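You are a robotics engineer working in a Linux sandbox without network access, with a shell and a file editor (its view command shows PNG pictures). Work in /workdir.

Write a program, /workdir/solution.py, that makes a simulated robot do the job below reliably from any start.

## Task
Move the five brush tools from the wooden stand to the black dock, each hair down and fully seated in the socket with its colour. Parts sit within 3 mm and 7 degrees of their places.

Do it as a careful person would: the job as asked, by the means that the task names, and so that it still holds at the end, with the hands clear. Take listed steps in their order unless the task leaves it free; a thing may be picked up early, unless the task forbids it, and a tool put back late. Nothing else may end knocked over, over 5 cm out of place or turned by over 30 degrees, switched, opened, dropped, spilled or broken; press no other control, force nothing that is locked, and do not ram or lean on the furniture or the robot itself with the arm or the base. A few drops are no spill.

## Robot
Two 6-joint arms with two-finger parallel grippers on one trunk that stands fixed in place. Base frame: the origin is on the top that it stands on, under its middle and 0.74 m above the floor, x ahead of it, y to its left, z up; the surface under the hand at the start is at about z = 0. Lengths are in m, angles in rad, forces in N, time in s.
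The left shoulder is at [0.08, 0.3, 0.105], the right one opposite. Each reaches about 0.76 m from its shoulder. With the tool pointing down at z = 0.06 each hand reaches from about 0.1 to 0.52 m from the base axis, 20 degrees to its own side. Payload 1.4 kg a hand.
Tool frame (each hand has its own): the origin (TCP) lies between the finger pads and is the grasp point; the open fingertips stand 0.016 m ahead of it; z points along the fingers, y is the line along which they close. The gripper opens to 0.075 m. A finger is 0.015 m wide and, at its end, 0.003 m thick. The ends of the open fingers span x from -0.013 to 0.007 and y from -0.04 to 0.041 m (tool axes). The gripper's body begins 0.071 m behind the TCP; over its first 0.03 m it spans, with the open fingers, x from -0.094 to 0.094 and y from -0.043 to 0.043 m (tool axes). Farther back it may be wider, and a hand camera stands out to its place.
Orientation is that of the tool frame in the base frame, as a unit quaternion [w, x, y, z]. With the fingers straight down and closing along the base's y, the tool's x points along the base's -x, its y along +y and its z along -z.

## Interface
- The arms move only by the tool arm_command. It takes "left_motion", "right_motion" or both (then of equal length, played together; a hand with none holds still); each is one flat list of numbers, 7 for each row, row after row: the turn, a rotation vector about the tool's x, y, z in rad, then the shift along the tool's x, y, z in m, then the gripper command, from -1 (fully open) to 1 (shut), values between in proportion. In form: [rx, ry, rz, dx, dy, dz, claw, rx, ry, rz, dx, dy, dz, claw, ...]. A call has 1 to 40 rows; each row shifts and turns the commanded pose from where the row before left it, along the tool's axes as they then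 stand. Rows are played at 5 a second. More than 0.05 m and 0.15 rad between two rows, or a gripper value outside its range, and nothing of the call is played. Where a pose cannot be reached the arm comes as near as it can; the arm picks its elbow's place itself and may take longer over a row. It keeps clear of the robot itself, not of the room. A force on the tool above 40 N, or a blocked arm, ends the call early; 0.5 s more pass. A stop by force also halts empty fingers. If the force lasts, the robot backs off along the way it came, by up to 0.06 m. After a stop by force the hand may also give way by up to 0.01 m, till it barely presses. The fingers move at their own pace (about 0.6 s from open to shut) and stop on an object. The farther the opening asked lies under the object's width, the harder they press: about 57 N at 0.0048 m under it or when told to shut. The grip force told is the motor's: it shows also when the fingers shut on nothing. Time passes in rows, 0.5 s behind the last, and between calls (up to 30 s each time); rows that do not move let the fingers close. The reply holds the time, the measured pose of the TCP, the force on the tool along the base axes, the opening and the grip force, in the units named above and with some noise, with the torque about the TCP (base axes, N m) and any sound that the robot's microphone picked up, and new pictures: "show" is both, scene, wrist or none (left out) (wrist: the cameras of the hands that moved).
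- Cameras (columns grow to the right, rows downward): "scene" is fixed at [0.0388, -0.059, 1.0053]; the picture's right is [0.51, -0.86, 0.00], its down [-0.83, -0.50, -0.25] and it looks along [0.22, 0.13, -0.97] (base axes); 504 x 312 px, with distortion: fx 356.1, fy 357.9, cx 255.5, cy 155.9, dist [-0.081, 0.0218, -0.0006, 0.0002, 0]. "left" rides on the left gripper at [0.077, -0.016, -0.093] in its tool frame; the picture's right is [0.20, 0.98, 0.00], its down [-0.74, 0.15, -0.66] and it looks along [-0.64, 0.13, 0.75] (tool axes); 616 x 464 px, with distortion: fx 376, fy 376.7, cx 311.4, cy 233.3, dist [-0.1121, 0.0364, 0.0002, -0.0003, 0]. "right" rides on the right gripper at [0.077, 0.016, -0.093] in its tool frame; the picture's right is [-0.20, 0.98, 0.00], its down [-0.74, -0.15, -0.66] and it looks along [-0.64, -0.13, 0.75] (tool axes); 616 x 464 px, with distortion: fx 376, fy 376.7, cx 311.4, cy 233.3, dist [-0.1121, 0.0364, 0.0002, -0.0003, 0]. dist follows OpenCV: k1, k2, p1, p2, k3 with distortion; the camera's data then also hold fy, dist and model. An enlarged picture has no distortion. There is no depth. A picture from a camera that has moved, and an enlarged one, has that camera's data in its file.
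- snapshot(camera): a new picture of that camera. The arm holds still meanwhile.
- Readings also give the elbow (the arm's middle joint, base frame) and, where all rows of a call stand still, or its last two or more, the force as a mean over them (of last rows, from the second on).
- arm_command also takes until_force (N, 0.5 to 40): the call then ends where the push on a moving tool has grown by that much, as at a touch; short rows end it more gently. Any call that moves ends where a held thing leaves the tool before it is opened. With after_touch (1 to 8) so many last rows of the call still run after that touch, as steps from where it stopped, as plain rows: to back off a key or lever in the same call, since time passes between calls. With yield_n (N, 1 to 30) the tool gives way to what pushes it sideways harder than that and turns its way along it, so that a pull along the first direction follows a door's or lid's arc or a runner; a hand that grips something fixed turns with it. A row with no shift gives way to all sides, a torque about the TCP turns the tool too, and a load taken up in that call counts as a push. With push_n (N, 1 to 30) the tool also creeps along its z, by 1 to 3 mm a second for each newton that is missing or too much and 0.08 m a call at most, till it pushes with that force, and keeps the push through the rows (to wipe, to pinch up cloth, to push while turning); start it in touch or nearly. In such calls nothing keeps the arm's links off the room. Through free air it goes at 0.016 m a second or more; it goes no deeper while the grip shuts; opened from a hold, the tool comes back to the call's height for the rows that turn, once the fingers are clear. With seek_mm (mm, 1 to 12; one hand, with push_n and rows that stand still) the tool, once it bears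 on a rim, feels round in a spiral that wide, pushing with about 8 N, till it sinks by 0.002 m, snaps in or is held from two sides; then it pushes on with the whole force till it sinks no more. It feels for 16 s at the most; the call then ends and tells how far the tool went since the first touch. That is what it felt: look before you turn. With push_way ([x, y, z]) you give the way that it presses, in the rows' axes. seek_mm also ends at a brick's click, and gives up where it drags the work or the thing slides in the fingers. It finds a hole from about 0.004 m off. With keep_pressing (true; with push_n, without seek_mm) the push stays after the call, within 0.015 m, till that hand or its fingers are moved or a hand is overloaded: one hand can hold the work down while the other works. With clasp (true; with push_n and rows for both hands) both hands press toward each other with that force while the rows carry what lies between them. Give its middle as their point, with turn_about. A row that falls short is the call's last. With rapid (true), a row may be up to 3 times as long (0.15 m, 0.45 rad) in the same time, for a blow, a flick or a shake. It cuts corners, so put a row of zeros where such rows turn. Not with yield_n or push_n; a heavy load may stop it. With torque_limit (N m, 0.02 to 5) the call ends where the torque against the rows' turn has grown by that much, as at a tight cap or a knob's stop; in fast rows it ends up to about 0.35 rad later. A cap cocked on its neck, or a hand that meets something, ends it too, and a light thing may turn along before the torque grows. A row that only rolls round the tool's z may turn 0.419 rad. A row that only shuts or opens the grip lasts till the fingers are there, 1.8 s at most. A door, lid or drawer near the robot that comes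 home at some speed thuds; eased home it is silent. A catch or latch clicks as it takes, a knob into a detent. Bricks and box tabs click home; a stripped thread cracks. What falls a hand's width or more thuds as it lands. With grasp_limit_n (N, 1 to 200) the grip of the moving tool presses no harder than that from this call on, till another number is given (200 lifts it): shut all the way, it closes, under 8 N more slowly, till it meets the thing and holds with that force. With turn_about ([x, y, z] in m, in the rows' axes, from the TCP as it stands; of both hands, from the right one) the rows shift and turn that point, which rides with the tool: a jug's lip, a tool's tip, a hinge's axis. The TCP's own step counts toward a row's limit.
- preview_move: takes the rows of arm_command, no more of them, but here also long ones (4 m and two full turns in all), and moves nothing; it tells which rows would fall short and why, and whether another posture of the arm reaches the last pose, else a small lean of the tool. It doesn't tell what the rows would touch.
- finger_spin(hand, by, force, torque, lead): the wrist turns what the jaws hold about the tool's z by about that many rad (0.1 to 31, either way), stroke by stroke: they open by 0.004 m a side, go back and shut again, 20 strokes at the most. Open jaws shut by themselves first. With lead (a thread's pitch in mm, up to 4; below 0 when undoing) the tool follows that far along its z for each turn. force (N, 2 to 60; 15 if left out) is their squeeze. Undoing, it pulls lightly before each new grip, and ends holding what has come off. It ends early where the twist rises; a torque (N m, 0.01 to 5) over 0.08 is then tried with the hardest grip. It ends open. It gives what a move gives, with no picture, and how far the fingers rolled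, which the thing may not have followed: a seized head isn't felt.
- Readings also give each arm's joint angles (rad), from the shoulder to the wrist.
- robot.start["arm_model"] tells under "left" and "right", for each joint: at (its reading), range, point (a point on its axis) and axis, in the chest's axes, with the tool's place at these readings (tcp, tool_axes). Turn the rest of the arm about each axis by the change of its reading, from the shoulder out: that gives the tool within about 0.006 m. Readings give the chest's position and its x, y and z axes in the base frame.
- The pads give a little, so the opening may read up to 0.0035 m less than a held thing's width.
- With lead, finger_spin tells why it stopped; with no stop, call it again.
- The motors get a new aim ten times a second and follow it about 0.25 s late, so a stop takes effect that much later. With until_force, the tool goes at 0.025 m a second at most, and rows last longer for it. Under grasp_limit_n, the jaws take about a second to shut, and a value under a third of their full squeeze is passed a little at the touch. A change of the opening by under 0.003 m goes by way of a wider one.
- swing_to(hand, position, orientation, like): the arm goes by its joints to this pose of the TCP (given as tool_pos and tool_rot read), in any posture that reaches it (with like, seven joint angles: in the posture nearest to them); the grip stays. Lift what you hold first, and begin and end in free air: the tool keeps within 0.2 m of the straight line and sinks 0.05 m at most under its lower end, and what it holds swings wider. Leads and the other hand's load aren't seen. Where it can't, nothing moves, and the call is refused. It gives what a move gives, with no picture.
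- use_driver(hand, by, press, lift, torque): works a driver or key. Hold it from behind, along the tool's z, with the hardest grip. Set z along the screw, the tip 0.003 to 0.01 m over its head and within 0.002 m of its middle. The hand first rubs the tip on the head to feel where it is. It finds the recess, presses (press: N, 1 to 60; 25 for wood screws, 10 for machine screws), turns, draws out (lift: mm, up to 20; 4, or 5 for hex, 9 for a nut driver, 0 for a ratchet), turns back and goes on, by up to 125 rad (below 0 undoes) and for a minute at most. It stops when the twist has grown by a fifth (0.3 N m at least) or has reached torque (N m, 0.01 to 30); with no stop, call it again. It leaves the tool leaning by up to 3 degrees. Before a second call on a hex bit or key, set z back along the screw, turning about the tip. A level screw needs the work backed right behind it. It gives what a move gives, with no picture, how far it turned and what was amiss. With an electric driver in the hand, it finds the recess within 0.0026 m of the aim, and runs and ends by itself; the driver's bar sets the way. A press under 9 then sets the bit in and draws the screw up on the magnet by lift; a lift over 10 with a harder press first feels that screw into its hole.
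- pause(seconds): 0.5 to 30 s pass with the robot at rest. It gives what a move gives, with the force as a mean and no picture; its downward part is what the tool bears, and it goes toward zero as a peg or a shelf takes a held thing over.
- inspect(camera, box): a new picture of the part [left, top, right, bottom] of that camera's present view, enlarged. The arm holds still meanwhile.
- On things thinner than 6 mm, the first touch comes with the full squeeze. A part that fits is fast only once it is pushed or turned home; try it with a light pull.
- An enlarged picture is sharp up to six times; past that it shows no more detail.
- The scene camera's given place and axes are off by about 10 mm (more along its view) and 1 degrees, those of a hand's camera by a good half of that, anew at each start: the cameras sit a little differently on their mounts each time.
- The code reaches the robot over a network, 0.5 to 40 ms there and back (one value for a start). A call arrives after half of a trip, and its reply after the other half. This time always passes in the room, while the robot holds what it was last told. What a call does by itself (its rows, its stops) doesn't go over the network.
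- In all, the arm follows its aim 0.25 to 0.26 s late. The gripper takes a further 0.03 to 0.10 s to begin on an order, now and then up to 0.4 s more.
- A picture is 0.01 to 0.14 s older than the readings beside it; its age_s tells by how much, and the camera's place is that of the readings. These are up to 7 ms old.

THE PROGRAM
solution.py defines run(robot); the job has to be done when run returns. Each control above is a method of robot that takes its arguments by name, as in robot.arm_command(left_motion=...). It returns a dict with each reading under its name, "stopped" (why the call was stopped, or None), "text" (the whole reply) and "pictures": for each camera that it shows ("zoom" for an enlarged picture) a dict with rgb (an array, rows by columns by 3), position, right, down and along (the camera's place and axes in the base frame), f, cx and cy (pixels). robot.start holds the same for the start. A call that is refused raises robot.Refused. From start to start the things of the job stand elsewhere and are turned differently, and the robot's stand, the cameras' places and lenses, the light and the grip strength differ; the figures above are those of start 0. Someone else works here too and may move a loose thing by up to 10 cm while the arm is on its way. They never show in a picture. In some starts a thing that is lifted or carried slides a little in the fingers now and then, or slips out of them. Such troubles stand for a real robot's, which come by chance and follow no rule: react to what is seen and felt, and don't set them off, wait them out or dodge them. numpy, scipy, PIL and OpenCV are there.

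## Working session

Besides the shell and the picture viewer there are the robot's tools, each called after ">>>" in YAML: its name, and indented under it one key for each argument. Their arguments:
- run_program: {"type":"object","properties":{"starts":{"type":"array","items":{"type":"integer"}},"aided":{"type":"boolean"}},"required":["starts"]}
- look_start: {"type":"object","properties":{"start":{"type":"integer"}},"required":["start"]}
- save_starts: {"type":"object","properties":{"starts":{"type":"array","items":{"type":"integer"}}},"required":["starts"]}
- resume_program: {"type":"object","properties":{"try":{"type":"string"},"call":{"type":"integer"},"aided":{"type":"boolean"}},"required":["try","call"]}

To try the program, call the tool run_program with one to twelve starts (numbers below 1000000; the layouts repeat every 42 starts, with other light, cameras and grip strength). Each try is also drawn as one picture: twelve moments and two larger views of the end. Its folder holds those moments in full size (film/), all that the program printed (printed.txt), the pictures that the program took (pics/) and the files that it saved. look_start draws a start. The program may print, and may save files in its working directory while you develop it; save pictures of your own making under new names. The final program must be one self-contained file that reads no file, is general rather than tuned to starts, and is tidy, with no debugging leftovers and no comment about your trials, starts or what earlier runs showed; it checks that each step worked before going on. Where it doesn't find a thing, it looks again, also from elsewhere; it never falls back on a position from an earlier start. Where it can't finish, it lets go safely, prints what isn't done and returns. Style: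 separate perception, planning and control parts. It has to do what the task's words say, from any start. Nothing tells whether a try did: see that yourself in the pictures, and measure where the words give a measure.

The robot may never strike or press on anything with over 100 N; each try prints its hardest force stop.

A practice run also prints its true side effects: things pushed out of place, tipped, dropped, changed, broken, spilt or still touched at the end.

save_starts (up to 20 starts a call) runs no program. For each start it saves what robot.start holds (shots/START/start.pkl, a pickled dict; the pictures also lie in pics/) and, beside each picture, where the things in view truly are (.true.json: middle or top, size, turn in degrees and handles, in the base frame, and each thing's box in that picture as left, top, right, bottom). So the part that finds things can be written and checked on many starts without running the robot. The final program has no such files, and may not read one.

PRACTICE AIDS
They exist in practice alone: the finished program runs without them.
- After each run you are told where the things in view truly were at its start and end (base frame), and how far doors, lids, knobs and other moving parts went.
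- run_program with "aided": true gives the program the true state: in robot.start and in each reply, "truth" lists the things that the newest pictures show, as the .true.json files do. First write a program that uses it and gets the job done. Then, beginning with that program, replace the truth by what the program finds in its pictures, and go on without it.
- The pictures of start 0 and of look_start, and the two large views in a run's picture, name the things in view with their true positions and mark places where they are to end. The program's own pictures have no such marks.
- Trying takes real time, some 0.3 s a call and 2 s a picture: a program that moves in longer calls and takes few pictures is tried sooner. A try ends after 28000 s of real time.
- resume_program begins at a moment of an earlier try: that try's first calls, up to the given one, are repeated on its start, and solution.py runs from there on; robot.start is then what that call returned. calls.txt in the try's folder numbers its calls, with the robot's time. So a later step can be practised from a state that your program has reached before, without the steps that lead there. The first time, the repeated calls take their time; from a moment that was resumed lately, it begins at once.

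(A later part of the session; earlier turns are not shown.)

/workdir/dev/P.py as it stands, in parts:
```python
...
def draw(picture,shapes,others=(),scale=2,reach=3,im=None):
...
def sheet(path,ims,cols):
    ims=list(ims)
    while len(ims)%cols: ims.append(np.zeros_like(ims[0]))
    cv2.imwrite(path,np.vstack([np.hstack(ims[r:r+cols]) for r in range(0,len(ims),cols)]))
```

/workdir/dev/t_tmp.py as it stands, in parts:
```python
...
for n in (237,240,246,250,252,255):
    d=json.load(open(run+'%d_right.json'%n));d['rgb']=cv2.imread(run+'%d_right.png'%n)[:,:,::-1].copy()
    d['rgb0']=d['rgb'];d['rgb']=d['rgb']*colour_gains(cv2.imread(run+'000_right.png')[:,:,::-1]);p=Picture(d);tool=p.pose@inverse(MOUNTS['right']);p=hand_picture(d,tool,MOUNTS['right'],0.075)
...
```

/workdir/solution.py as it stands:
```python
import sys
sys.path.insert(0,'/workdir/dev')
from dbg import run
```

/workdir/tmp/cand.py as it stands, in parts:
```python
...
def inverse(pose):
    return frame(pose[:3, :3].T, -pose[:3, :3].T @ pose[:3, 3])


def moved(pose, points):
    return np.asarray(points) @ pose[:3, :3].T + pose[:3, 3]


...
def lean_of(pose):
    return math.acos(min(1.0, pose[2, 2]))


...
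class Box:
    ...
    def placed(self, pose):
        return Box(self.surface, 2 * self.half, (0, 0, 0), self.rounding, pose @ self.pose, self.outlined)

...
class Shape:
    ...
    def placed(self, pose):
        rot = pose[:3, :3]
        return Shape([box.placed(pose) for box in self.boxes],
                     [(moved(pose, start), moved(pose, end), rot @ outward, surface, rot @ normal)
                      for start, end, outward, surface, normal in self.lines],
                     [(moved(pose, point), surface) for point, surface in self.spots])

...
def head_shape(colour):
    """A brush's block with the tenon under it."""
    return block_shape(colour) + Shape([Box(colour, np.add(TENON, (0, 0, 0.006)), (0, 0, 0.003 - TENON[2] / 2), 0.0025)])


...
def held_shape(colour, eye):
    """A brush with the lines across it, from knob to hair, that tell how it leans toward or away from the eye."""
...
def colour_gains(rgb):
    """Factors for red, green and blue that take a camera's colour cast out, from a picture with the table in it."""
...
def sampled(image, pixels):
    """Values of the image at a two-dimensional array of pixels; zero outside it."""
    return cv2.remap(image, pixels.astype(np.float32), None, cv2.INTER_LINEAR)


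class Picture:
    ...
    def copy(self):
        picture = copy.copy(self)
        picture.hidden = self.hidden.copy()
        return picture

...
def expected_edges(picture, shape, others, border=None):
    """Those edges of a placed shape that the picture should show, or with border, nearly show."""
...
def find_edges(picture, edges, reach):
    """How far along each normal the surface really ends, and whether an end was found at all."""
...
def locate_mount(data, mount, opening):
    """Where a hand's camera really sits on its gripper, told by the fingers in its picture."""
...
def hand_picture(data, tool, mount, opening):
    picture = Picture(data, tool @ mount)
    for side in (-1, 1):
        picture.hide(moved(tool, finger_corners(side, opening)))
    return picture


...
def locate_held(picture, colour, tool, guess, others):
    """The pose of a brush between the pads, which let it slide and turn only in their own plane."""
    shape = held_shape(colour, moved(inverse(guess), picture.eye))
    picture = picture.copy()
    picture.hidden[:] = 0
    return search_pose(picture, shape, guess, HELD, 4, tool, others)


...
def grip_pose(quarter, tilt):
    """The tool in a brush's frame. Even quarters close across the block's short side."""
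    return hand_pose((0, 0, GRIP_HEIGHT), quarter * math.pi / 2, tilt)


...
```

```bash
cd /workdir; cp tmp/solution_056.py solution.py; grep -nE "MOVE|held|settled|mount" runs/058_start7039/dbg.txt | tail -32; cat runs/056_start7039/pics/177_right.json; grep -E "SETBACK|MOVE|TAKE|FOUND|block|held|spot|loose" runs/058_start5045/dbg.txt | cut -c1-200 | sed -n 20,120p
```

```text
128:[47 80]   held [-0.1  0.3  0.1  0.2  0.3 -0.1] lean 0.5 [([0.273, -0.073, 0.086], 1)]
132:[49 84]   settled [-0.   0.5  0.2] 0.3
141:[54 89] MOVE ('green', 'right', 1, 20, 'dock', 2)
154:[59 105]   settled [-1.6  0.4  0.3] 0.3
164:[64 109]   settled [ 0.2 -0.2 -0.2] 0.2
172:[68 116]   held [-0.2 -4.4  0.   2.4 -0.2  5.1] lean 4.5 [([0.218, -0.19, 0.145], 5)]
176:[70 118]   settled [ 0.  -0.5  0.6] 0.3
181:[72 120]   held [-0.   0.4  0.1 -0.8 -0.8  1.1] lean 0.5 [([0.273, -0.191, 0.088], 1)]
187:[76 124]   settled [-0.6 -0.1  0.5] 0.4
196:[81 128] MOVE ('white', 'left', 1, 20, 'stand', 2)
209:[86 140]   settled [-1.  -0.8 -0.2] 0.4
217:[89 142]   settled [-0.  -0.5 -0.8] 0.1
225:[93 148]   held [-0.2 -0.1  0.2  0.2  0.3  0.1] lean 0.3 [([0.316, 0.024, 0.151], 0)]
228:[94 149]   settled [-0.  -0.1 -1. ] 0.5
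233:[96 152]   held [ 0.1 -0.8  0.2 -0.5  0.   0.3] lean 0.7 [([0.373, 0.03, 0.086], 0)]
237:[98 155]   settled [-0.3 -0.1 -0.7] 0.4
246:[103 160] MOVE ('blue', 'right', 0, 20, 'dock', 3)
259:[108 175]   settled [-0.1 -1.2  1.5] 0.4
266:[110 179]   settled [ 0.1 -0.9 -0.1] 0.3
274:[114 186]   held [-0.2 -2.7  0.3  0.4 -0.5  5.3] lean 9.7 [([0.267, -0.301, 0.146], 10)]
277:[115 188]   settled [-1.2 -0.4 -0.1] 0.1
282:[117 190]   held [-0.5  0.   0.2 -0.  -0.   0.2] lean 0.5 [([0.272, -0.25, 0.089], 1)]
286:[119 194]   settled [0.2 0.7 0.3] 0.3
295:[124 199] MOVE ('white', 'right', 1, 20, 'dock', 4)
307:[129 212]   settled [0.7 0.1 0. ] 0.2
315:[132 216]   settled [ 0.3 -0.3  0.3] 0.1
323:[136 222]   held [ 0.1  0.1 -0.   0.3 -0.5 -0.8] lean 0.3 [([0.218, -0.306, 0.152], 0)]
327:[138 224]   settled [ 0.  -0.6  0. ] 0.1
332:[140 227]   held [-0.1 -1.8  0.1  0.4  0.   1.4] lean 1.9 [([0.273, -0.306, 0.087], 1)]
336:[142 231]   settled [ 0.3  0.  -0.5] 0.3
345:[147 236] MOVE None
357:[149 242] MOVE None
{"position": [0.12, -0.283, 0.2444], "right": [0.2596, 0.9603, 0.1022], "down": [0.4588, -0.2158, 0.8619], "along": [0.8497, -0.1769, -0.4966], "f": 376.0, "cx": 311.4, "cy": 233.3, "fy": 376.7, "dist": [-0.1121, 0.0364, 0.0002, -0.0003, 0], "model": "radial", "age_s": 0.097}[58 95]   block green 0.95 37 [-0.   0.  -0.1  0.2 -0.  -0. ]
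[61 99]   block green 0.91 60 [-0.   0.  -0.1  0.3 -0.1  0.1]
[70 118]   held [-0.2 -1.9  0.  -0.2 -0.8  4.4] lean 5.5 [([0.322, -0.282, 0.15], 6)]
[73 124]   held [ 0.2 -6.   0.2  1.7 -0.1  3.5] lean 5.9 [([0.328, -0.293, 0.088], 5)]
[81 132]   block green 0.96 61 [-0.2 -0.3 -0.2 -0.  -0.6 -0.3]
[81 132] MOVE ('white', 'right', 0, 20, 'dock', 4)
[83 144]   block white 0.96 44 [-0.   0.   0.6  0.2  0.1  0. ]
[86 147]   block white 0.91 60 [0.  0.  0.3 0.2 0.  0. ]
[93 161]   held [-0.  -3.6  0.3  1.8 -0.2  3.6] lean 3.4 [([0.326, -0.352, 0.147], 4)]
[96 165]   held [-0.2  0.2 -0.2 -0.8 -0.4  1.2] lean 0.2 [([0.325, -0.406, 0.09], 0)]
[104 172]   block white 0.60 39 [ 0.2 -0.2 -0.1 -0.   0.1 -0.5]
[104 172] MOVE ('blue', 'right', 1, 20, 'dock', 3)
[107 186]   block blue 0.98 47 [-0.  -0.  -0.8 -0.   0.  -0. ]
[111 190]   block blue 0.96 65 [-0.   0.   0.3  0.   0.1 -0. ]
[117 202]   held [-0.2  0.   0.2 -1.7  0.2 -7.6] lean 0.6 [([0.27, -0.349, 0.124], 1)]
[124 210]   held [ 0.1  6.1 -0.   4.2 -1.   6.1] lean 3.6 [([0.294, -0.349, 0.137], 63)]
[129 219]   held [ 0.1 -6.9  0.1  7.7 -0.3  2.5] lean 6.5 [([0.287, -0.349, 0.141], 60)]
[133 226]   held [-0.  -2.7  0.1  2.5 -0.1  6.2] lean 2.4 [([0.294, -0.346, 0.093], 67)]
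[139 233]   held [ 0.2 -8.1  0.2 -1.2 -0.1  5.4] lean 8.0 [([0.291, -0.347, 0.103], 71)]
[147 243]   block blue 0.39 26 [-0.2 -2.4 -0.5 -0.7  0.2  0.2]
[147 243] SETBACK in sight_block : the blue brush is not where it was
[147 243] TAKE_BACK
[151 252]   blocks {'green': (2, 0), 'white': (4, 0)}
[151 252]   blocks {'green': (2, 0), 'white': (4, 0)}
[151 252]   blocks {'green': (2, 0), 'white': (4, 0)}
[153 254]   blocks {'red': (0, 0), 'yellow': (1, 0), 'green': (2, 0), 'white': (4, 0)}
[153 254]   blocks {'red': (0, 0), 'yellow': (1, 0), 'green': (2, 0), 'white': (4, 0)}
[153 254]   blocks {'red': (0, 0), 'yellow': (1, 0), 'green': (2, 0), 'white': (4, 0)}
[155 259]   blocks {'red': (0, 0), 'yellow': (1, 0), 'green': (2, 0), 'white': (4, 0)}
[155 259]   blocks {'red': (0, 0), 'yellow': (1, 0), 'green': (2, 0), 'white': (4, 0)}
[155 259]   blocks {'red': (0, 0), 'yellow': (1, 0), 'green': (2, 0), 'white': (4, 0)}
[155 259] MOVE None
[158 272]   blocks {}
[158 272]   blocks {}
[158 272]   blocks {}
[161 282]   blocks {}
[161 282]   blocks {}
[161 282]   blocks {}
[163 293]   blocks {}
[163 293]   blocks {}
[163 293]   blocks {}
[166 301]   blocks {'red': (0, 0), 'yellow': (1, 0), 'green': (2, 0), 'white': (4, 0)}
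[166 301]   blocks {'red': (0, 0), 'yellow': (1, 0), 'green': (2, 0), 'white': (4, 0)}
[166 301]   blocks {'red': (0, 0), 'yellow': (1, 0), 'green': (2, 0), 'white': (4, 0)}
[166 301] MOVE None
[180 338]   spot 1 1.09 ([0.297, -0.35, 0.094], 'axis', [0.82, 0.35, 0.46], 'xz -0.73')
[182 343]   spot 1 1.13 ([0.296, -0.35, 0.093], 'axis', [0.73, 0.15, 0.67], 'xz -0.33')
[182 343]   spot 2 1.05 ([0.295, -0.349, 0.098], 'axis', [0.99, -0.03, -0.1], 'xz -0.39')
[184 348]   spot 1 1.15 ([0.296, -0.349, 0.1], 'axis', [0.98, 0.05, 0.2], 'xz -0.42')
[184 348]   spot 3 1.08 ([0.295, -0.349, 0.099], 'axis', [1.0, 0.02, 0.02], 'xz -0.42')
[184 348] FOUND True ([0.295, -0.349, 0.099], 'axis', [1.0, 0.02, 0.02], 'xz -0.42') [([0.287, -0.347, 0.096], 90, 91.0)]
[186 352] TAKE right ('ferrule', 110, 'w 0.007 cost 0.77')
[188 355]   loose [0.2904, -0.3489, 0.1] [([0.287, -0.347, 0.096], 90, 91.0)]
[188 355] SETBACK in sight_loose : the blue brush does not lie where it seemed to
[188 355] TAKE_BACK
[191 362]   spot 1 1.02 ([0.293, -0.348, 0.096], 'axis', [1.0, -0.04, 0.0], 'xz 0.00')
[193 371]   spot 1 1.14 ([0.295, -0.348, 0.096], 'axis', [1.0, -0.04, -0.0], 'xz 0.00')
[193 371]   spot 2 1.03 ([0.29, -0.351, 0.096], 'axis', [1.0, 0.05, -0.0], 'xz -0.00')
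[195 375]   spot 1 1.12 ([0.298, -0.349, 0.096], 'axis', [1.0, 0.05, -0.0], 'xz 0.00')
[195 375]   spot 3 1.04 ([0.297, -0.347, 0.096], 'axis', [1.0, -0.03, -0.0], 'xz 0.00')
[195 375] FOUND True ([0.297, -0.347, 0.096], 'axis', [1.0, -0.03, -0.0], 'xz 0.00') [([0.287, -0.347, 0.096], 90, 91.0)]
[197 380] TAKE right ('deep', 110, 'w 0.036 cost 0.66')
[199 383]   loose [0.2837, -0.3492, 0.0962] [([0.287, -0.347, 0.096], 90, 91.0)]
[202 386]   loose [0.2838, -0.3493, 0.0962] [([0.287, -0.347, 0.096], 90, 91.0)]
[214 424]   spot 1 1.12 ([0.224, -0.291, 0.014], 'axis', [0.0, -1.0, 0.0], 'xz 0.00')
[216 428]   spot 1 1.16 ([0.225, -0.29, 0.014], 'axis', [0.03, -1.0, -0.0], 'xz 0.00')
[216 428]   spot 2 1.14 ([0.223, -0.291, 0.014], 'axis', [-0.0, -1.0, -0.0], 'xz 0.00')
[218 438]   spot 1 1.17 ([0.222, -0.297, 0.028], 'axis', [0.04, -1.0, -0.03], 'xz 0.45')
[218 438]   spot 3 1.15 ([0.225, -0.291, 0.014], 'axis', [-0.02, -1.0, -0.0], 'xz 0.00')
[218 438] FOUND True ([0.225, -0.291, 0.014], 'axis', [-0.02, -1.0, -0.0], 'xz 0.00') [([0.228, -0.279, 0.014], 90, 0.0)]
[220 445] TAKE right ('deep', 60, 'w 0.036 cost 0.13')
[223 456]   loose [0.2226, -0.2772, 0.0146] [([0.228, -0.279, 0.014], 90, 0.0)]
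[226 459]   loose [0.2225, -0.2784, 0.0156] [([0.228, -0.279, 0.014], 90, 0.0)]
[234 477]   held [ 0.2 -2.2  0.3  0.2 -0.3  0.2] lean 1.3 [([0.27, -0.348, 0.155], 1)]
[238 484]   held [ 0.6  1.9  0.1 -0.1 -0.7  3.6] lean 2.6 [([0.323, -0.348, 0.084], 4)]
[245 493]   block blue 1.00 56 [-0.  -0.  -0.1 -0.4 -0.1 -0.1]
[245 493] MOVE None
[247 501]   blocks {'green': (2, 0), 'blue': (3, 0), 'white': (4, 0)}
[247 501]   blocks {'green': (2, 0), 'blue': (3, 0), 'white': (4, 0)}
[247 501]   blocks {'green': (2, 0), 'blue': (3, 0), 'white': (4, 0)}
[249 503]   blocks {'red': (0, 0), 'yellow': (1, 0), 'green': (2, 0), 'blue': (3, 0), 'white': (4, 0)}
[249 503]   blocks {'red': (0, 0), 'yellow': (1, 0), 'green': (2, 0), 'blue': (3, 0), 'white': (4, 0)}
[249 503]   blocks {'red': (0, 0), 'yellow': (1, 0), 'green': (2, 0), 'blue': (3, 0), 'white': (4, 0)}
[249 503] MOVE None
```

```bash
cd /workdir; awk '/^\[10[4-9] |^\[1[1-4][0-9] /' runs/058_start5045/dbg.txt | cut -c1-190 | head -75; ls runs/058_start5045/pics | grep png | sed 's/_left.png/l/; s/_right.png/r/' | tr '\n' ' '; cat dev/heldset.py
```

```text
[104 172]   fixture 0.71 131 [-0.  -0.1 -0.   0.7  0.2 -0.3]
[104 172]   block white 0.60 39 [ 0.2 -0.2 -0.1 -0.   0.1 -0.5]
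[104 172] MOVE ('blue', 'right', 1, 20, 'dock', 3)
[104 172] CARRY
[104 172] COME_TO blue
[106 186]     play r 46 z 0.1654 lag [ 0.   0.2  0.2  0.2 -2.1  1.3] [-0.6, 0.3, 0.5] 0.0479 
[106 186]     play r 0 z 0.1654 lag [ 0.   0.2  0.2  0.2 -2.1  1.3] [-0.6, 0.3, 0.5] 0.0479 {'until_force': 15.0}
[106 186] SIGHT_BLOCK blue
[106 186] SIGHT stand
[107 186]   fixture 0.99 185 [-0.2 -0.2  0.1  0.1 -2.4 -0.7]
[107 186]   block blue 0.98 47 [-0.  -0.  -0.8 -0.   0.  -0. ]
[108 188]     play r 2 z 0.1657 lag [-0.4 -0.2 -0.1  1.2 -1.5  0. ] [-1.2, -1.4, -0.7] 0.0479 
[109 190]     play r 2 z 0.1289 lag [-0.4 -0.2  0.   1.3 -2.1 -0.1] [0.3, 1.4, 1.1] 0.0479 {'until_force': 15.0}
[110 190]     play r 1 z 0.1292 lag [-0.6 -0.3  0.   1.  -2.3  0.2] [0.5, -0.4, -0.7] 0.0479 
[110 190]   settled [-0.  -0.9  0.2] 0.3
[110 190] SIGHT_BLOCK blue
[110 190] SIGHT stand
[111 190]   fixture 0.96 191 [ 0.  -0.1  0.  -0.3  0.5 -0.2]
[111 190]   block blue 0.96 65 [-0.   0.   0.3  0.   0.1 -0. ]
[111 190] GRASP blue
[112 192]     play r 2 z 0.1047 lag [-0.1 -0.2  0.4  0.5 -3.   0.7] [-0.1, 0.4, 0.8] 0.0479 {'until_force': 15.0}
[113 193]     play r 1 z 0.1041 lag [-0.2 -0.2  0.1  0.6 -1.8  0.7] [0.5, -0.4, -0.1] 0.0479 
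[113 193]   settled [0.3 0.3 0.1] 0.2
[114 194]     play r 3 z 0.1042 lag [-0.1 -0.2  0.2  0.7 -1.9  0.8] [-0.2, 0.2, -0.1] 0.035 
[115 196]     play r 7 z 0.1800 lag [-0.1 -0.1 -0.1  0.1 -2.5  0.4] [-0.2, -0.8, -1.5] 0.0343 
[115 196] PLACE
[115 196] THREAD
[116 202]     play r 30 z 0.1847 lag [-0.1  0.4 -0.   0.6 -0.8  1. ] [1.8, -0.3, 0.5] 0.0343 
[116 202]     play r 0 z 0.1847 lag [-0.1  0.4 -0.   0.6 -0.8  1. ] [1.8, -0.3, 0.5] 0.0343 {'until_force': 15.0}
[116 202] SIGHT dock
[117 202]   held [-0.2  0.   0.2 -1.7  0.2 -7.6] lean 0.6 [([0.27, -0.349, 0.124], 1)]
[117 202]   fixture 0.89 332 [ 0.1  0.1 -0.   0.   0.   0. ]
[118 204]     play r 2 z 0.1697 lag [-0.2  1.8 -0.  -6.8  0.4  0.6] [-2.1, -0.5, -0.4] 0.0343 
[119 204]     play r 1 z 0.1688 lag [-0.2  2.2 -0.1 -8.1  0.7  0.1] [0.1, -1.0, 1.5] 0.0343 
[120 205]     play r 1 z 0.1681 lag [-0.1  2.3  0.  -8.1 -0.3 -0.7] [0.1, -0.5, 0.4] 0.0343 
[121 206]     play r 1 z 0.1684 lag [-0.1  2.6  0.  -8.3 -0.6 -1. ] [-1.0, -0.9, -1.0] 0.0343 
[121 206]   settled [-1.1 -0.6 -0.4] 0.4
[122 209] STOPPED stopped in row 4 (right hand): the force on the tool changed by as much as was asked; the commanded pose now lies on the row's line, as far along as the tool got
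[122 209]     play r 4 z 0.1262 lag [0. 0. 0. 0. 0. 0.] [-0.5, 0.3, -2.0] 0.0347 {'until_force': 15.0}
[123 210]     play r 5 z 0.1725 lag [ 0.1  0.3  0.1 -1.3  0.1  0.5] [-1.3, -0.5, -2.0] 0.0347 
[123 210] SIGHT dock
[124 210]   held [ 0.1  6.1 -0.   4.2 -1.   6.1] lean 3.6 [([0.294, -0.349, 0.137], 63)]
[124 210]   fixture 0.71 170 [-0.  -0.1  0.1 -0.3 -0.   0. ]
[125 214]     play r 1 z 0.1771 lag [ 0.3  0.8  0.2 -2.2 -1.4  0.8] [1.3, -0.7, 0.6] 0.0347 
[126 215]     play r 1 z 0.1768 lag [ 0.1  0.8  0.  -1.8 -1.2  1.1] [0.8, 0.4, 0.4] 0.0347 
[126 215]   settled [-0.6 -0.2  0.6] 0.3
[127 218] STOPPED stopped in row 4 (right hand): the force on the tool changed by as much as was asked; the commanded pose now lies on the row's line, as far along as the tool got
[127 218]     play r 4 z 0.1261 lag [0. 0. 0. 0. 0. 0.] [-1.1, -0.1, 1.2] 0.0347 {'until_force': 15.0}
[128 219]     play r 5 z 0.1785 lag [ 0.  -0.  -0.   0.4  0.  -0.7] [-1.8, 1.2, -1.5] 0.0347 
[128 219] SIGHT dock
[129 219]   held [ 0.1 -6.9  0.1  7.7 -0.3  2.5] lean 6.5 [([0.287, -0.349, 0.141], 60)]
[129 219]   fixture 0.72 171 [ 0.   0.   0.1 -0.6  0.1  0.1]
[130 222]     play r 1 z 0.1793 lag [ 0.  -0.4 -0.1  1.9  0.  -1.8] [-1.1, 0.8, -1.9] 0.0347 
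[131 223]     play r 1 z 0.1815 lag [ 0.1  0.  -0.1  2.4 -0.1 -0.9] [0.1, -0.8, -0.8] 0.0347 
[131 223]   settled [ 0.6 -0.4  0.4] 0.3
[132 226]     play r 4 z 0.1256 lag [ 0.1  0.3 -0.2  2.3  1.5 -0.1] [0.6, 0.4, -0.4] 0.0347 {'until_force': 15.0}
[132 226] LEAVE_SEATED
[132 226] PUSH_HOME
[132 226] SIGHT dock
[133 226]   held [-0.  -2.7  0.1  2.5 -0.1  6.2] lean 2.4 [([0.294, -0.346, 0.093], 67)]
[133 226]   fixture 0.84 318 [ 0.   0.  -0.1 -0.1 -0.1 -0.4]
[134 229]     play r 1 z 0.1290 lag [ 0.3 -0.3  0.1  2.9  0.9 -1.4] [-1.5, 0.9, -1.6] 0.0347 
[135 230]     play r 1 z 0.1313 lag [ 0.2 -0.1  0.3  1.7 -0.1 -1.4] [0.8, -0.4, 0.3] 0.0347 
[136 231]     play r 1 z 0.1322 lag [ 0.1 -0.4  0.3  2.1  0.4 -1.2] [-0.4, -0.1, -1.0] 0.0347 
[136 231]   settled [ 0.3  0.2 -0.2] 0.3
[137 232] STOPPED stopped in row 5 (right hand): the force on the tool changed by as much as was asked; the commanded pose now lies on the row's line, as far along as the tool got
[137 232]     play r 5 z 0.1222 lag [0. 0. 0. 0. 0. 0.] [-1.0, -0.1, 1.3] 0.0347 {'until_force': 15.0}
[138 233]     play r 2 z 0.1333 lag [ 0.2  0.6 -0.   1.5 -0.5 -1.1] [0.0, -0.2, -0.2] 0.0347 
[138 233] SIGHT dock
[139 233]   held [ 0.2 -8.1  0.2 -1.2 -0.1  5.4] lean 8.0 [([0.291, -0.347, 0.103], 71)]
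[139 233]   fixture 0.81 298 [-0.   0.  -0.   0.1 -0.2  0.1]
[140 237]     play r 2 z 0.1366 lag [-0.   0.2 -0.   1.4 -0.6 -0.5] [-0.7, -0.3, 0.1] 0.0347 
[141 238]     play r 1 z 0.1369 lag [-0.   0.1 -0.4  2.1 -0.2 -0.8] [-1.3, 0.4, -1.0] 0.0347 
[142 238]     play r 1 z 0.1369 lag [ 0.   0.4 -0.1  1.8 -0.7 -1.1] [-0.2, -0.5, -0.8] 0.0347 
[142 238]   settled [-0.1 -0.4 -0.5] 0.2
000l 000r 000_scene.png 004l 006l 011r 013r 016r 020r 030r 035r 043r 046r 050r 058r 061r 068r 071r 074r 085r 089r 098r 101r 104r 112r 116r 125r 129r 133r 140r 148r 153r 158r 164r 173r 178r 180r 182r 186l 190l 192l 196r 199l 202l 204l 206l 208l 212r 214r 216r 221r 224r 226r 229r 233r 236r 250r 252r 254r 260r 263r 272r 276r 283r 285r 288r from P import *
def load(pattern='013_start*'):
    out=[]
    for d in sorted(glob.glob('/workdir/runs/'+pattern)):
        try: H=pickle.load(open(d+'/held.pkl','rb'));R=pickle.load(open(d+'/rec.pkl','rb'))
        except FileNotFoundError: continue
        for n,c,mount,tool,guess,G in H:
            r=R[n][2];(side,data),=r['pictures'].items();t=[x for x in r.get('truth',[]) if x['name'].startswith(c)]
            out.append(dict(run=d.split('/')[-1],n=n,c=c,mount=mount,tool=tool,G=G,data=data,tilt=t[0]['tilt'] if t else None,lean=np.degrees(lean_of(tool@G))))
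    return out
if __name__=='__main__':
    S=load();pickle.dump(S,open('/workdir/tmp/held.pkl','wb'));print(len(S),[(s['run'],s['n'],s['tilt'],round(s['lean'],1)) for s in S if s['tilt'] is not None and abs(s['tilt']-s['lean'])>2])
    ims=[]
    for s in S[::4][:20]:
        p=Picture(s['data'],s['mount']);G=s['G'];e=moved(inverse(G),p.eye);ax=int(abs(e[1])>abs(e[0]));f=np.eye(3)[ax]*np.sign(e[ax]);l=np.cross([0,0,1],f)
        c=p.project(moved(G,[0,0,0]));im=np.uint8(p.rgb[:,:,::-1]**0.7*255);im=cv2.resize(im,None,fx=1.25,fy=1.25,interpolation=cv2.INTER_CUBIC)
        for pt,sd in[((0,0,-.063),.006),((0,0,-.028)+f*.0035,.006),((0,0,-.012)+f*TENON[ax]/2,.012),((0,0,.034)+f*BLOCK[ax]/2,.02),((0,0,.034)+f*.002,.005),((0,0,.041),.005),((0,0,.034)-f*BLOCK[ax]/2,.02)]:
            for sg in(-1,1): a,b=np.int32(p.project(moved(G,[pt+sg*l*sd,pt+sg*l*(sd+.003)]))*1.25);cv2.line(im,tuple(a),tuple(b),(255,0,255),1)
        x=int(c[0]*1.25);ims.append(im[30:430,x-90:x+90])
    sheet('/workdir/tmp/g.png',ims,10)
```

```bash
cd /workdir; python - <<'E'
import cv2,numpy as np
r='runs/058_start5045/pics/'
ims=[cv2.imread(r+n+'_right.png') for n in('133','140','148','153','158','164')]
cv2.imwrite('tmp/v.png',np.vstack([np.hstack(ims[:3]),np.hstack(ims[3:])]))
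E
```

```text
(no output)
```

View /workdir/tmp/v.png

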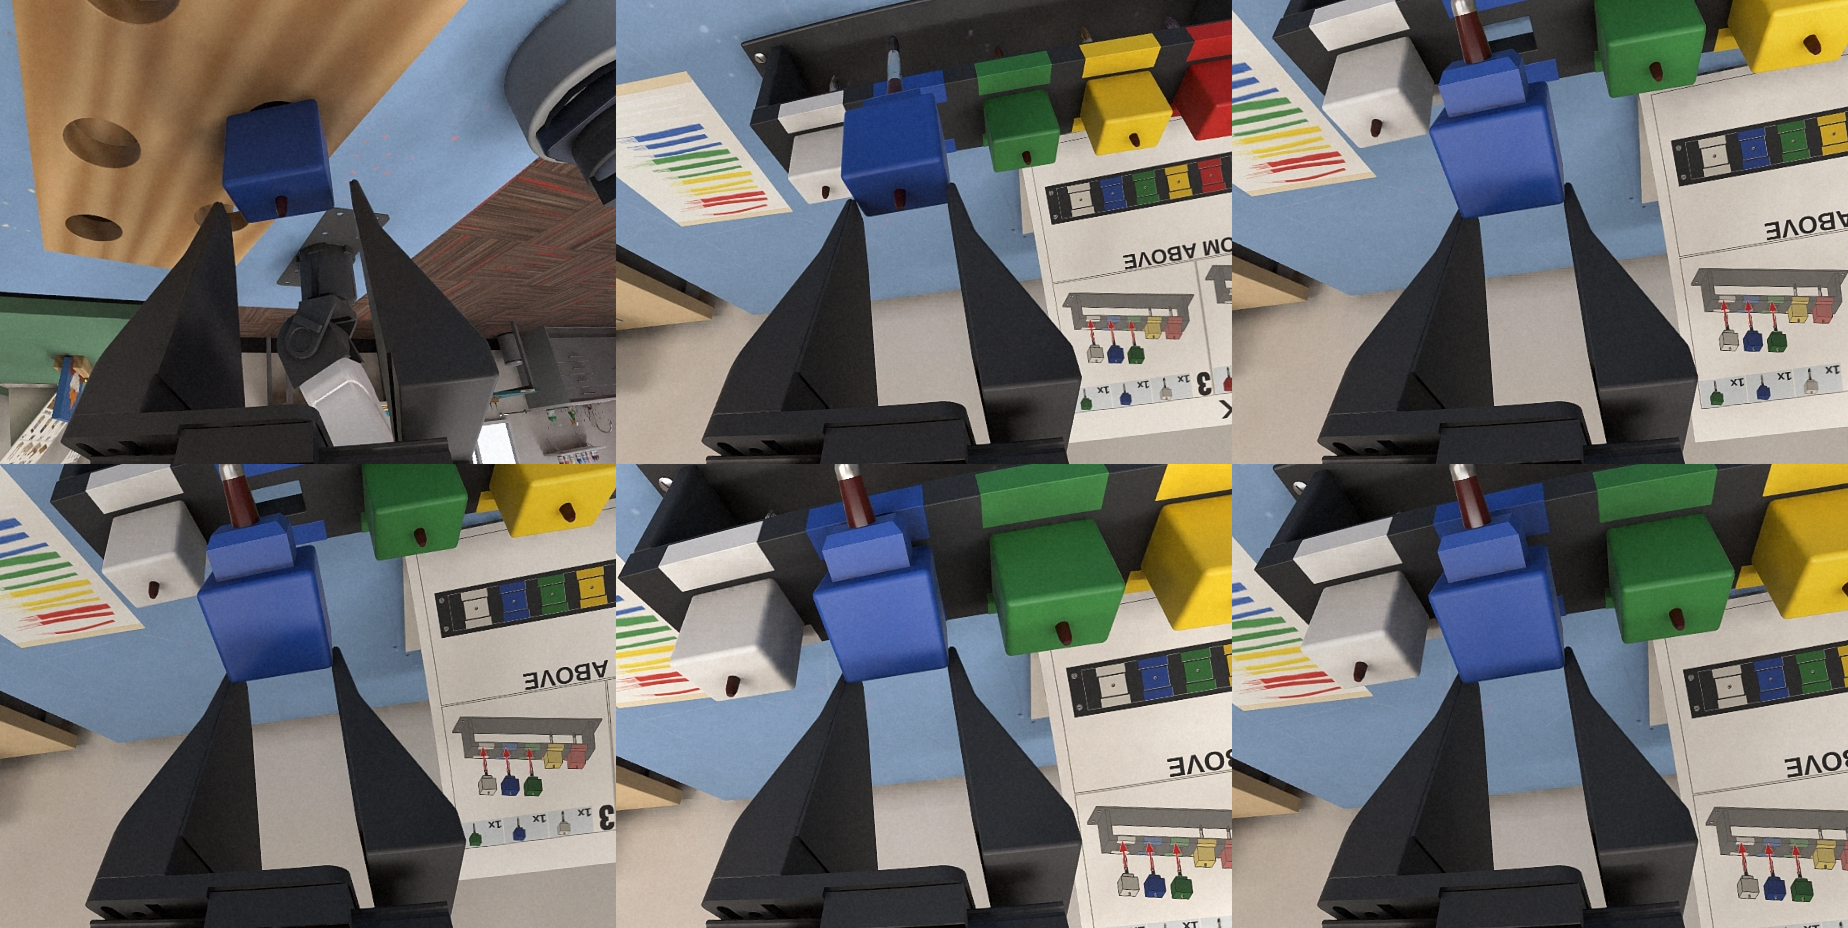

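```bash
cd /workdir; nproc; free -g | head -2; ls runs/*/held.pkl | sed 's/runs\///; s/_start.*//' | sort | uniq -c | tr '\n' ' '; cat > dev/heldset2.py <<'E'
from P import *
import os
from multiprocessing import Pool
def load(d):
    out=[]
    try: H=pickle.load(open(d+'/held.pkl','rb'));R=pickle.load(open(d+'/rec.pkl','rb'))
    except Exception: return out
    gains={a:colour_gains(R[0][2]['pictures'][a]['rgb']) for a in MOUNTS}
    for h in H:
        if len(h)!=6: continue
        n,c,mount,tool,guess,G=h
        r=R[n][2]
        if 'pictures' not in r or len(r['pictures'])!=1: continue
        (side,data),=r['pictures'].items();t=[x for x in r.get('truth',[]) if x['name'].startswith(c)]
        if not t: continue
        op=next(R[k][2][side+'_opening'] for k in range(n,-1,-1) if side+'_opening' in R[k][2])
        data={k:v for k,v in data.items()};data['rgb']=np.uint8(np.clip(data['rgb']*gains[side],0,255))
        out.append(dict(run=d.split('/')[-1],n=n,c=c,mount=mount,tool=tool,guess=guess,data=data,tilt=t[0]['tilt'],centre=np.array(t[0]['centre']),op=op))
    return out
if __name__=='__main__':
    ds=[d for d in sorted(glob.glob('/workdir/runs/*')) if os.path.exists(d+'/held.pkl') and int(d.split('/')[-1][:3])>=25]
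    S=sum(Pool(4).map(load,ds),[]);print(len(ds),len(S));pickle.dump(S,open('/workdir/tmp/held2.pkl','wb'))
    for s in S:
        b=s['tool']@s['guess'];e=(s['centre']-moved(b,(0,0,-.011)))@s['tool'][:3,:3]*1e3;dl=s['tilt']-np.degrees(lean_of(b))
        if np.linalg.norm(e)>11 or abs(dl)>12: print(s['run'],s['n'],s['c'],e.round(0),'%.0f'%dl)
E
cd dev; time python heldset2.py
```

```text
2
               total        used        free      shared  buff/cache   available
Mem:               3           0           3           0           0           3
      8 013       1 014       8 015       6 016       1 018       1 019       2 020       6 024       8 025       6 026      10 028       8 029       8 031       8 034       8 035       4 036       1 041       1 042       1 047       1 048       6 049       1 052       1 053       6 055       2 058 80 952
025_start26 87 green [ 31. -19.  53.] -0
025_start26 90 green [ 69. -19.   2.] -7
026_start30 157 yellow [ 0.  1. 14.] -0
026_start31 83 white [ 9.  2. -8.] 1
026_start31 245 yellow [ 6. -9.  5.] 4
026_start31 403 blue [ 4. 11. -2.] 1
026_start31 413 blue [ 2. 12. -3.] 1
026_start31 417 blue [ 2. 11. -2.] -0
026_start31 422 blue [ 2. 11. -2.] 0
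028_start4 28 red [  1. -11.   2.] 1
028_start4 31 red [ -0. -13.  -1.] -0
028_start4 50 blue [ -1. -12.  -1.] -0
028_start4 66 yellow [12. -1. -6.] -0
028_start4 69 yellow [10.  0. -4.] 1
028_start4 86 white [  1. -11.   0.] -1
028_start4 90 white [  1. -11.   1.] 1
028_start4 111 green [  0. -12.  -0.] -0
028_start40 21 yellow [  7. -11.  -2.] 1
029_start2 102 blue [-4.  9.  5.] 1
029_start2 106 blue [-6. 12.  6.] 0
029_start2 127 yellow [  7. -12.  -2.] 1
029_start2 130 yellow [  4. -11.  -4.] 1
029_start2 148 red [  5. -11.  -3.] -0
029_start2 152 red [  6. -11.  -5.] -0
029_start2 171 blue [ 9.  6. -5.] -1
029_start2 193 white [11. -5. -4.] -0
029_start2 197 white [11. -7. -6.] -0
029_start2 214 white [ 9.  5. -5.] -1
029_start2 218 white [ 9.  6. -5.] 1
029_start22 75 yellow [-3. -5. 11.] -1
029_start22 81 yellow [-5. -1. 11.] 4
029_start32 283 white [10.  9. -2.] 0
029_start32 287 white [ 6.  9. -3.] 0
029_start38 92 yellow [14.  3.  5.] 0
031_start31 127 blue [  8. -10.  -8.] -1
031_start31 133 blue [  8. -11. -11.] -2
031_start31 138 blue [  9. -11. -11.] 1
031_start31 146 blue [  7. -10. -10.] -2
034_start17 156 white [ 7. -5. -8.] -1
034_start17 160 white [ 10.  -7. -10.] 2
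034_start17 166 white [ 10.  -5. -10.] 0
034_start17 259 red [ 9.  2. -7.] 1
034_start17 263 red [ 8.  3. -7.] 1
034_start22 812 white [ 2. -1. 11.] 0
034_start32 173 white [ 7. 10. -2.] 0
034_start32 176 white [ 5. 10. -3.] 1
034_start38 205 green [-2.  2. 11.] 2
034_start40 381 red [ 6. -9. -5.] 1
034_start40 413 white [  3. -10.   6.] 2
034_start40 419 white [ 0. -9. 12.] 9
034_start40 427 white [ 2. -9.  8.] 12
034_start40 433 white [-8. -8.  5.] 13
034_start40 439 white [-10.  -8.   6.] 15
035_start14 23 yellow [ -0. -14.   3.] 1
035_start14 53 white [  2. -11.  -2.] -0
035_start14 79 green [11.  2. -3.] -0
035_start14 220 red [  6.  -1. -10.] 2
035_start27 22 white [ 8. -1. -8.] 1
035_start27 69 yellow [ 9. 11. -4.] 1
036_start2 41 yellow [  5. -12.  -0.] 1
036_start2 73 blue [-7. 11.  2.] -0
036_start2 91 white [  5. -11.  -4.] -0
036_start2 95 white [  6. -11.  -3.] -0
036_start2 116 white [10.  5. -2.] -0
036_start2 120 white [ 8.  6. -4.] -0
036_start2 141 red [  6. -11.  -3.] -0
036_start2 144 red [  5. -12.  -4.] 1
041_start77003 97 white [ 9. -8. -4.] 1
041_start77003 147 white [ 9.  2. -6.] 0
042_start77003 135 yellow [  2. -10.   6.] 5
047_start77003 167 yellow [  5. -10.   4.] 2
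047_start77003 306 blue [ 8.  1. -9.] 3
047_start77003 357 red [  1. -11.  -2.] -0
049_start17 59 yellow [ 9. -0. -7.] 0
049_start17 63 yellow [ 8.  0. -9.] 3
049_start17 204 white [10.  7. -5.] 1
049_start17 232 blue [11.  2. -6.] 1
049_start17 269 white [10.  1. -5.] -0
049_start19 122 yellow [ 9. -4.  6.] 2
049_start19 126 yellow [11. -4.  4.] 2
049_start19 134 yellow [ 7. -8. -7.] -2
053_start3003 34 white [  8.   4. -10.] 1
053_start3003 38 white [12.  4. -7.] 5
055_start14 23 yellow [  1. -14.   6.] 3
055_start14 122 white [ 10.   0. -14.] 0
055_start14 128 white [ 10.  -1. -14.] 1
055_start14 133 white [ 11.  -1. -14.] 1
055_start14 139 white [ 10.  -1. -13.] -1
055_start14 274 blue [59.  3. 68.] 4
055_start14 360 white [11.  1. -3.] 1
055_start4232 148 white [6. 9. 0.] 1
055_start4232 152 white [ 5. 10. -3.] -0
055_start4232 178 blue [-6.  4. 14.] 18
055_start4232 185 blue [-9.  4. 13.] 11
055_start4232 193 blue [-9.  5.  9.] 17
055_start4232 198 blue [-5.  3. -7.] 19
055_start4232 202 blue [ -3.   5. -10.] 17
058_start5045 117 blue [ 6.  3. 27.] 1
058_start5045 124 blue [38.  2. -5.] 60
058_start5045 129 blue [ 31.   3. -10.] 60
058_start5045 133 blue [ 26.   4. -14.] 67
058_start5045 139 blue [ 25.   5. -22.] 71
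real	0m14.508s
user	0m4.468s
sys	0m4.310s
```

```bash
cd /workdir/dev; cat > t_held.py <<'E'
from P import *
S=pickle.load(open('/workdir/tmp/held2.pkl','rb'))
def add7039():
    r='/workdir/runs/056_start7039/pics/'
    def rd(n):
        d=json.load(open(r+n+'_right.json'));d['rgb']=cv2.imread(r+n+'_right.png')[:,:,::-1].copy();return d
    g=colour_gains(rd('000')['rgb']);d=rd('011');d['rgb']=d['rgb']*g;m=locate_mount(d,MOUNTS['right'],0.075).pose;out=[]
    for n in('177','188','215','255','301','346'):
        d=rd(n);d['rgb']=np.uint8(np.clip(d['rgb']*g,0,255));G=inverse(grip_pose(1,np.radians(20)))
        out.append(dict(run='7039',n=int(n),c='white',mount=m,tool=inverse(G),guess=G,data=d,tilt=0,centre=np.zeros(3),op=0.035))
    return out
def pic(s): return hand_picture(s['data'],np.eye(4),s['mount'],s['op'])
def show(p,c,pose,txt):
    p=p.copy();p.hidden[:]=0
    im=draw(p,[held_shape(c,moved(inverse(pose),p.eye))],(),1.0)[0:330,170:430].copy();cv2.putText(im,txt,(3,14),0,0.42,(0,255,255),1);return im
def share(p,c,pose):
    p=p.copy();p.hidden[:]=0
    e=expected_edges(p,head_shape(c).placed(pose),())
    if len(e.points)<5: return 0,0
    d,f=find_edges(p,e,4)
    inner=sampled(p.maps[c],(e.pixels-6*e.normals)[None])[0]
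    return np.average(f&(abs(d)<2.5),weights=e.weights),np.average(inner,weights=e.weights)
if __name__=='__main__':
    S+=add7039();pickle.dump(S,open('/workdir/tmp/held3.pkl','wb'))
    t=time.time();R=[]
    for s in S:
        p=pic(s);pose=locate_held(p,s['c'],np.eye(4),s['guess'],[]);R.append((pose,*share(p,s['c'],pose)))
    pickle.dump(R,open('/workdir/tmp/held3r.pkl','wb'));print((time.time()-t)/len(S))
    sh=np.array([r[1:] for r in R]);print(np.percentile(sh,[1,2,5,10,25,50],axis=0))
    idx=np.argsort(sh[:,0])[:28];sheet('/workdir/tmp/v.png',[show(pic(S[i]),S[i]['c'],R[i][0],'%s %d %.2f %.2f'%(S[i]['run'].replace('start',''),S[i]['n'],*sh[i])) for i in idx],7)
    for s,r in zip(S,R):
        if s['run'] in('7039','058_start5045','055_start4232'): print(s['run'],s['n'],s['c'],np.round(r[1:],2))
E
time python t_held.py
```

```text
0.25963071567280555
[[0.19 0.14]
 [0.26 0.18]
 [0.33 0.25]
 [0.4  0.44]
 [0.6  0.66]
 [0.74 0.85]]
055_start4232 21 yellow [0.95 0.95]
055_start4232 25 yellow [0.96 0.95]
055_start4232 105 red [0.91 0.98]
055_start4232 109 red [0.88 0.97]
055_start4232 127 green [0.88 0.92]
055_start4232 130 green [0.71 0.84]
055_start4232 148 white [0.72 0.6 ]
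055_start4232 152 white [0.54 0.49]
055_start4232 174 blue [0.88 0.92]
055_start4232 178 blue [0.2  0.48]
055_start4232 185 blue [0.42 0.49]
055_start4232 193 blue [0.71 0.88]
055_start4232 198 blue [0.78 0.97]
055_start4232 202 blue [0.82 0.96]
058_start5045 24 yellow [0.89 0.93]
058_start5045 28 yellow [0.61 0.9 ]
058_start5045 47 red [0.93 0.99]
058_start5045 50 red [0.92 0.99]
058_start5045 70 green [0.52 0.69]
058_start5045 73 green [0.5  0.59]
058_start5045 93 white [0.54 0.47]
058_start5045 96 white [0.37 0.33]
058_start5045 117 blue [0.11 0.42]
058_start5045 124 blue [0.18 0.53]
058_start5045 129 blue [0.37 0.55]
058_start5045 133 blue [0.31 0.61]
058_start5045 139 blue [0.53 0.8 ]
058_start5045 234 blue [0.67 0.87]
058_start5045 238 blue [0.7  0.97]
7039 177 white [0.4  0.52]
7039 188 white [0.36 0.57]
7039 215 white [0.4  0.53]
7039 255 white [0.18 0.46]
7039 301 white [0.35 0.54]
7039 346 white [0.38 0.55]
real	4m11.291s
user	4m1.828s
sys	0m12.328s
```

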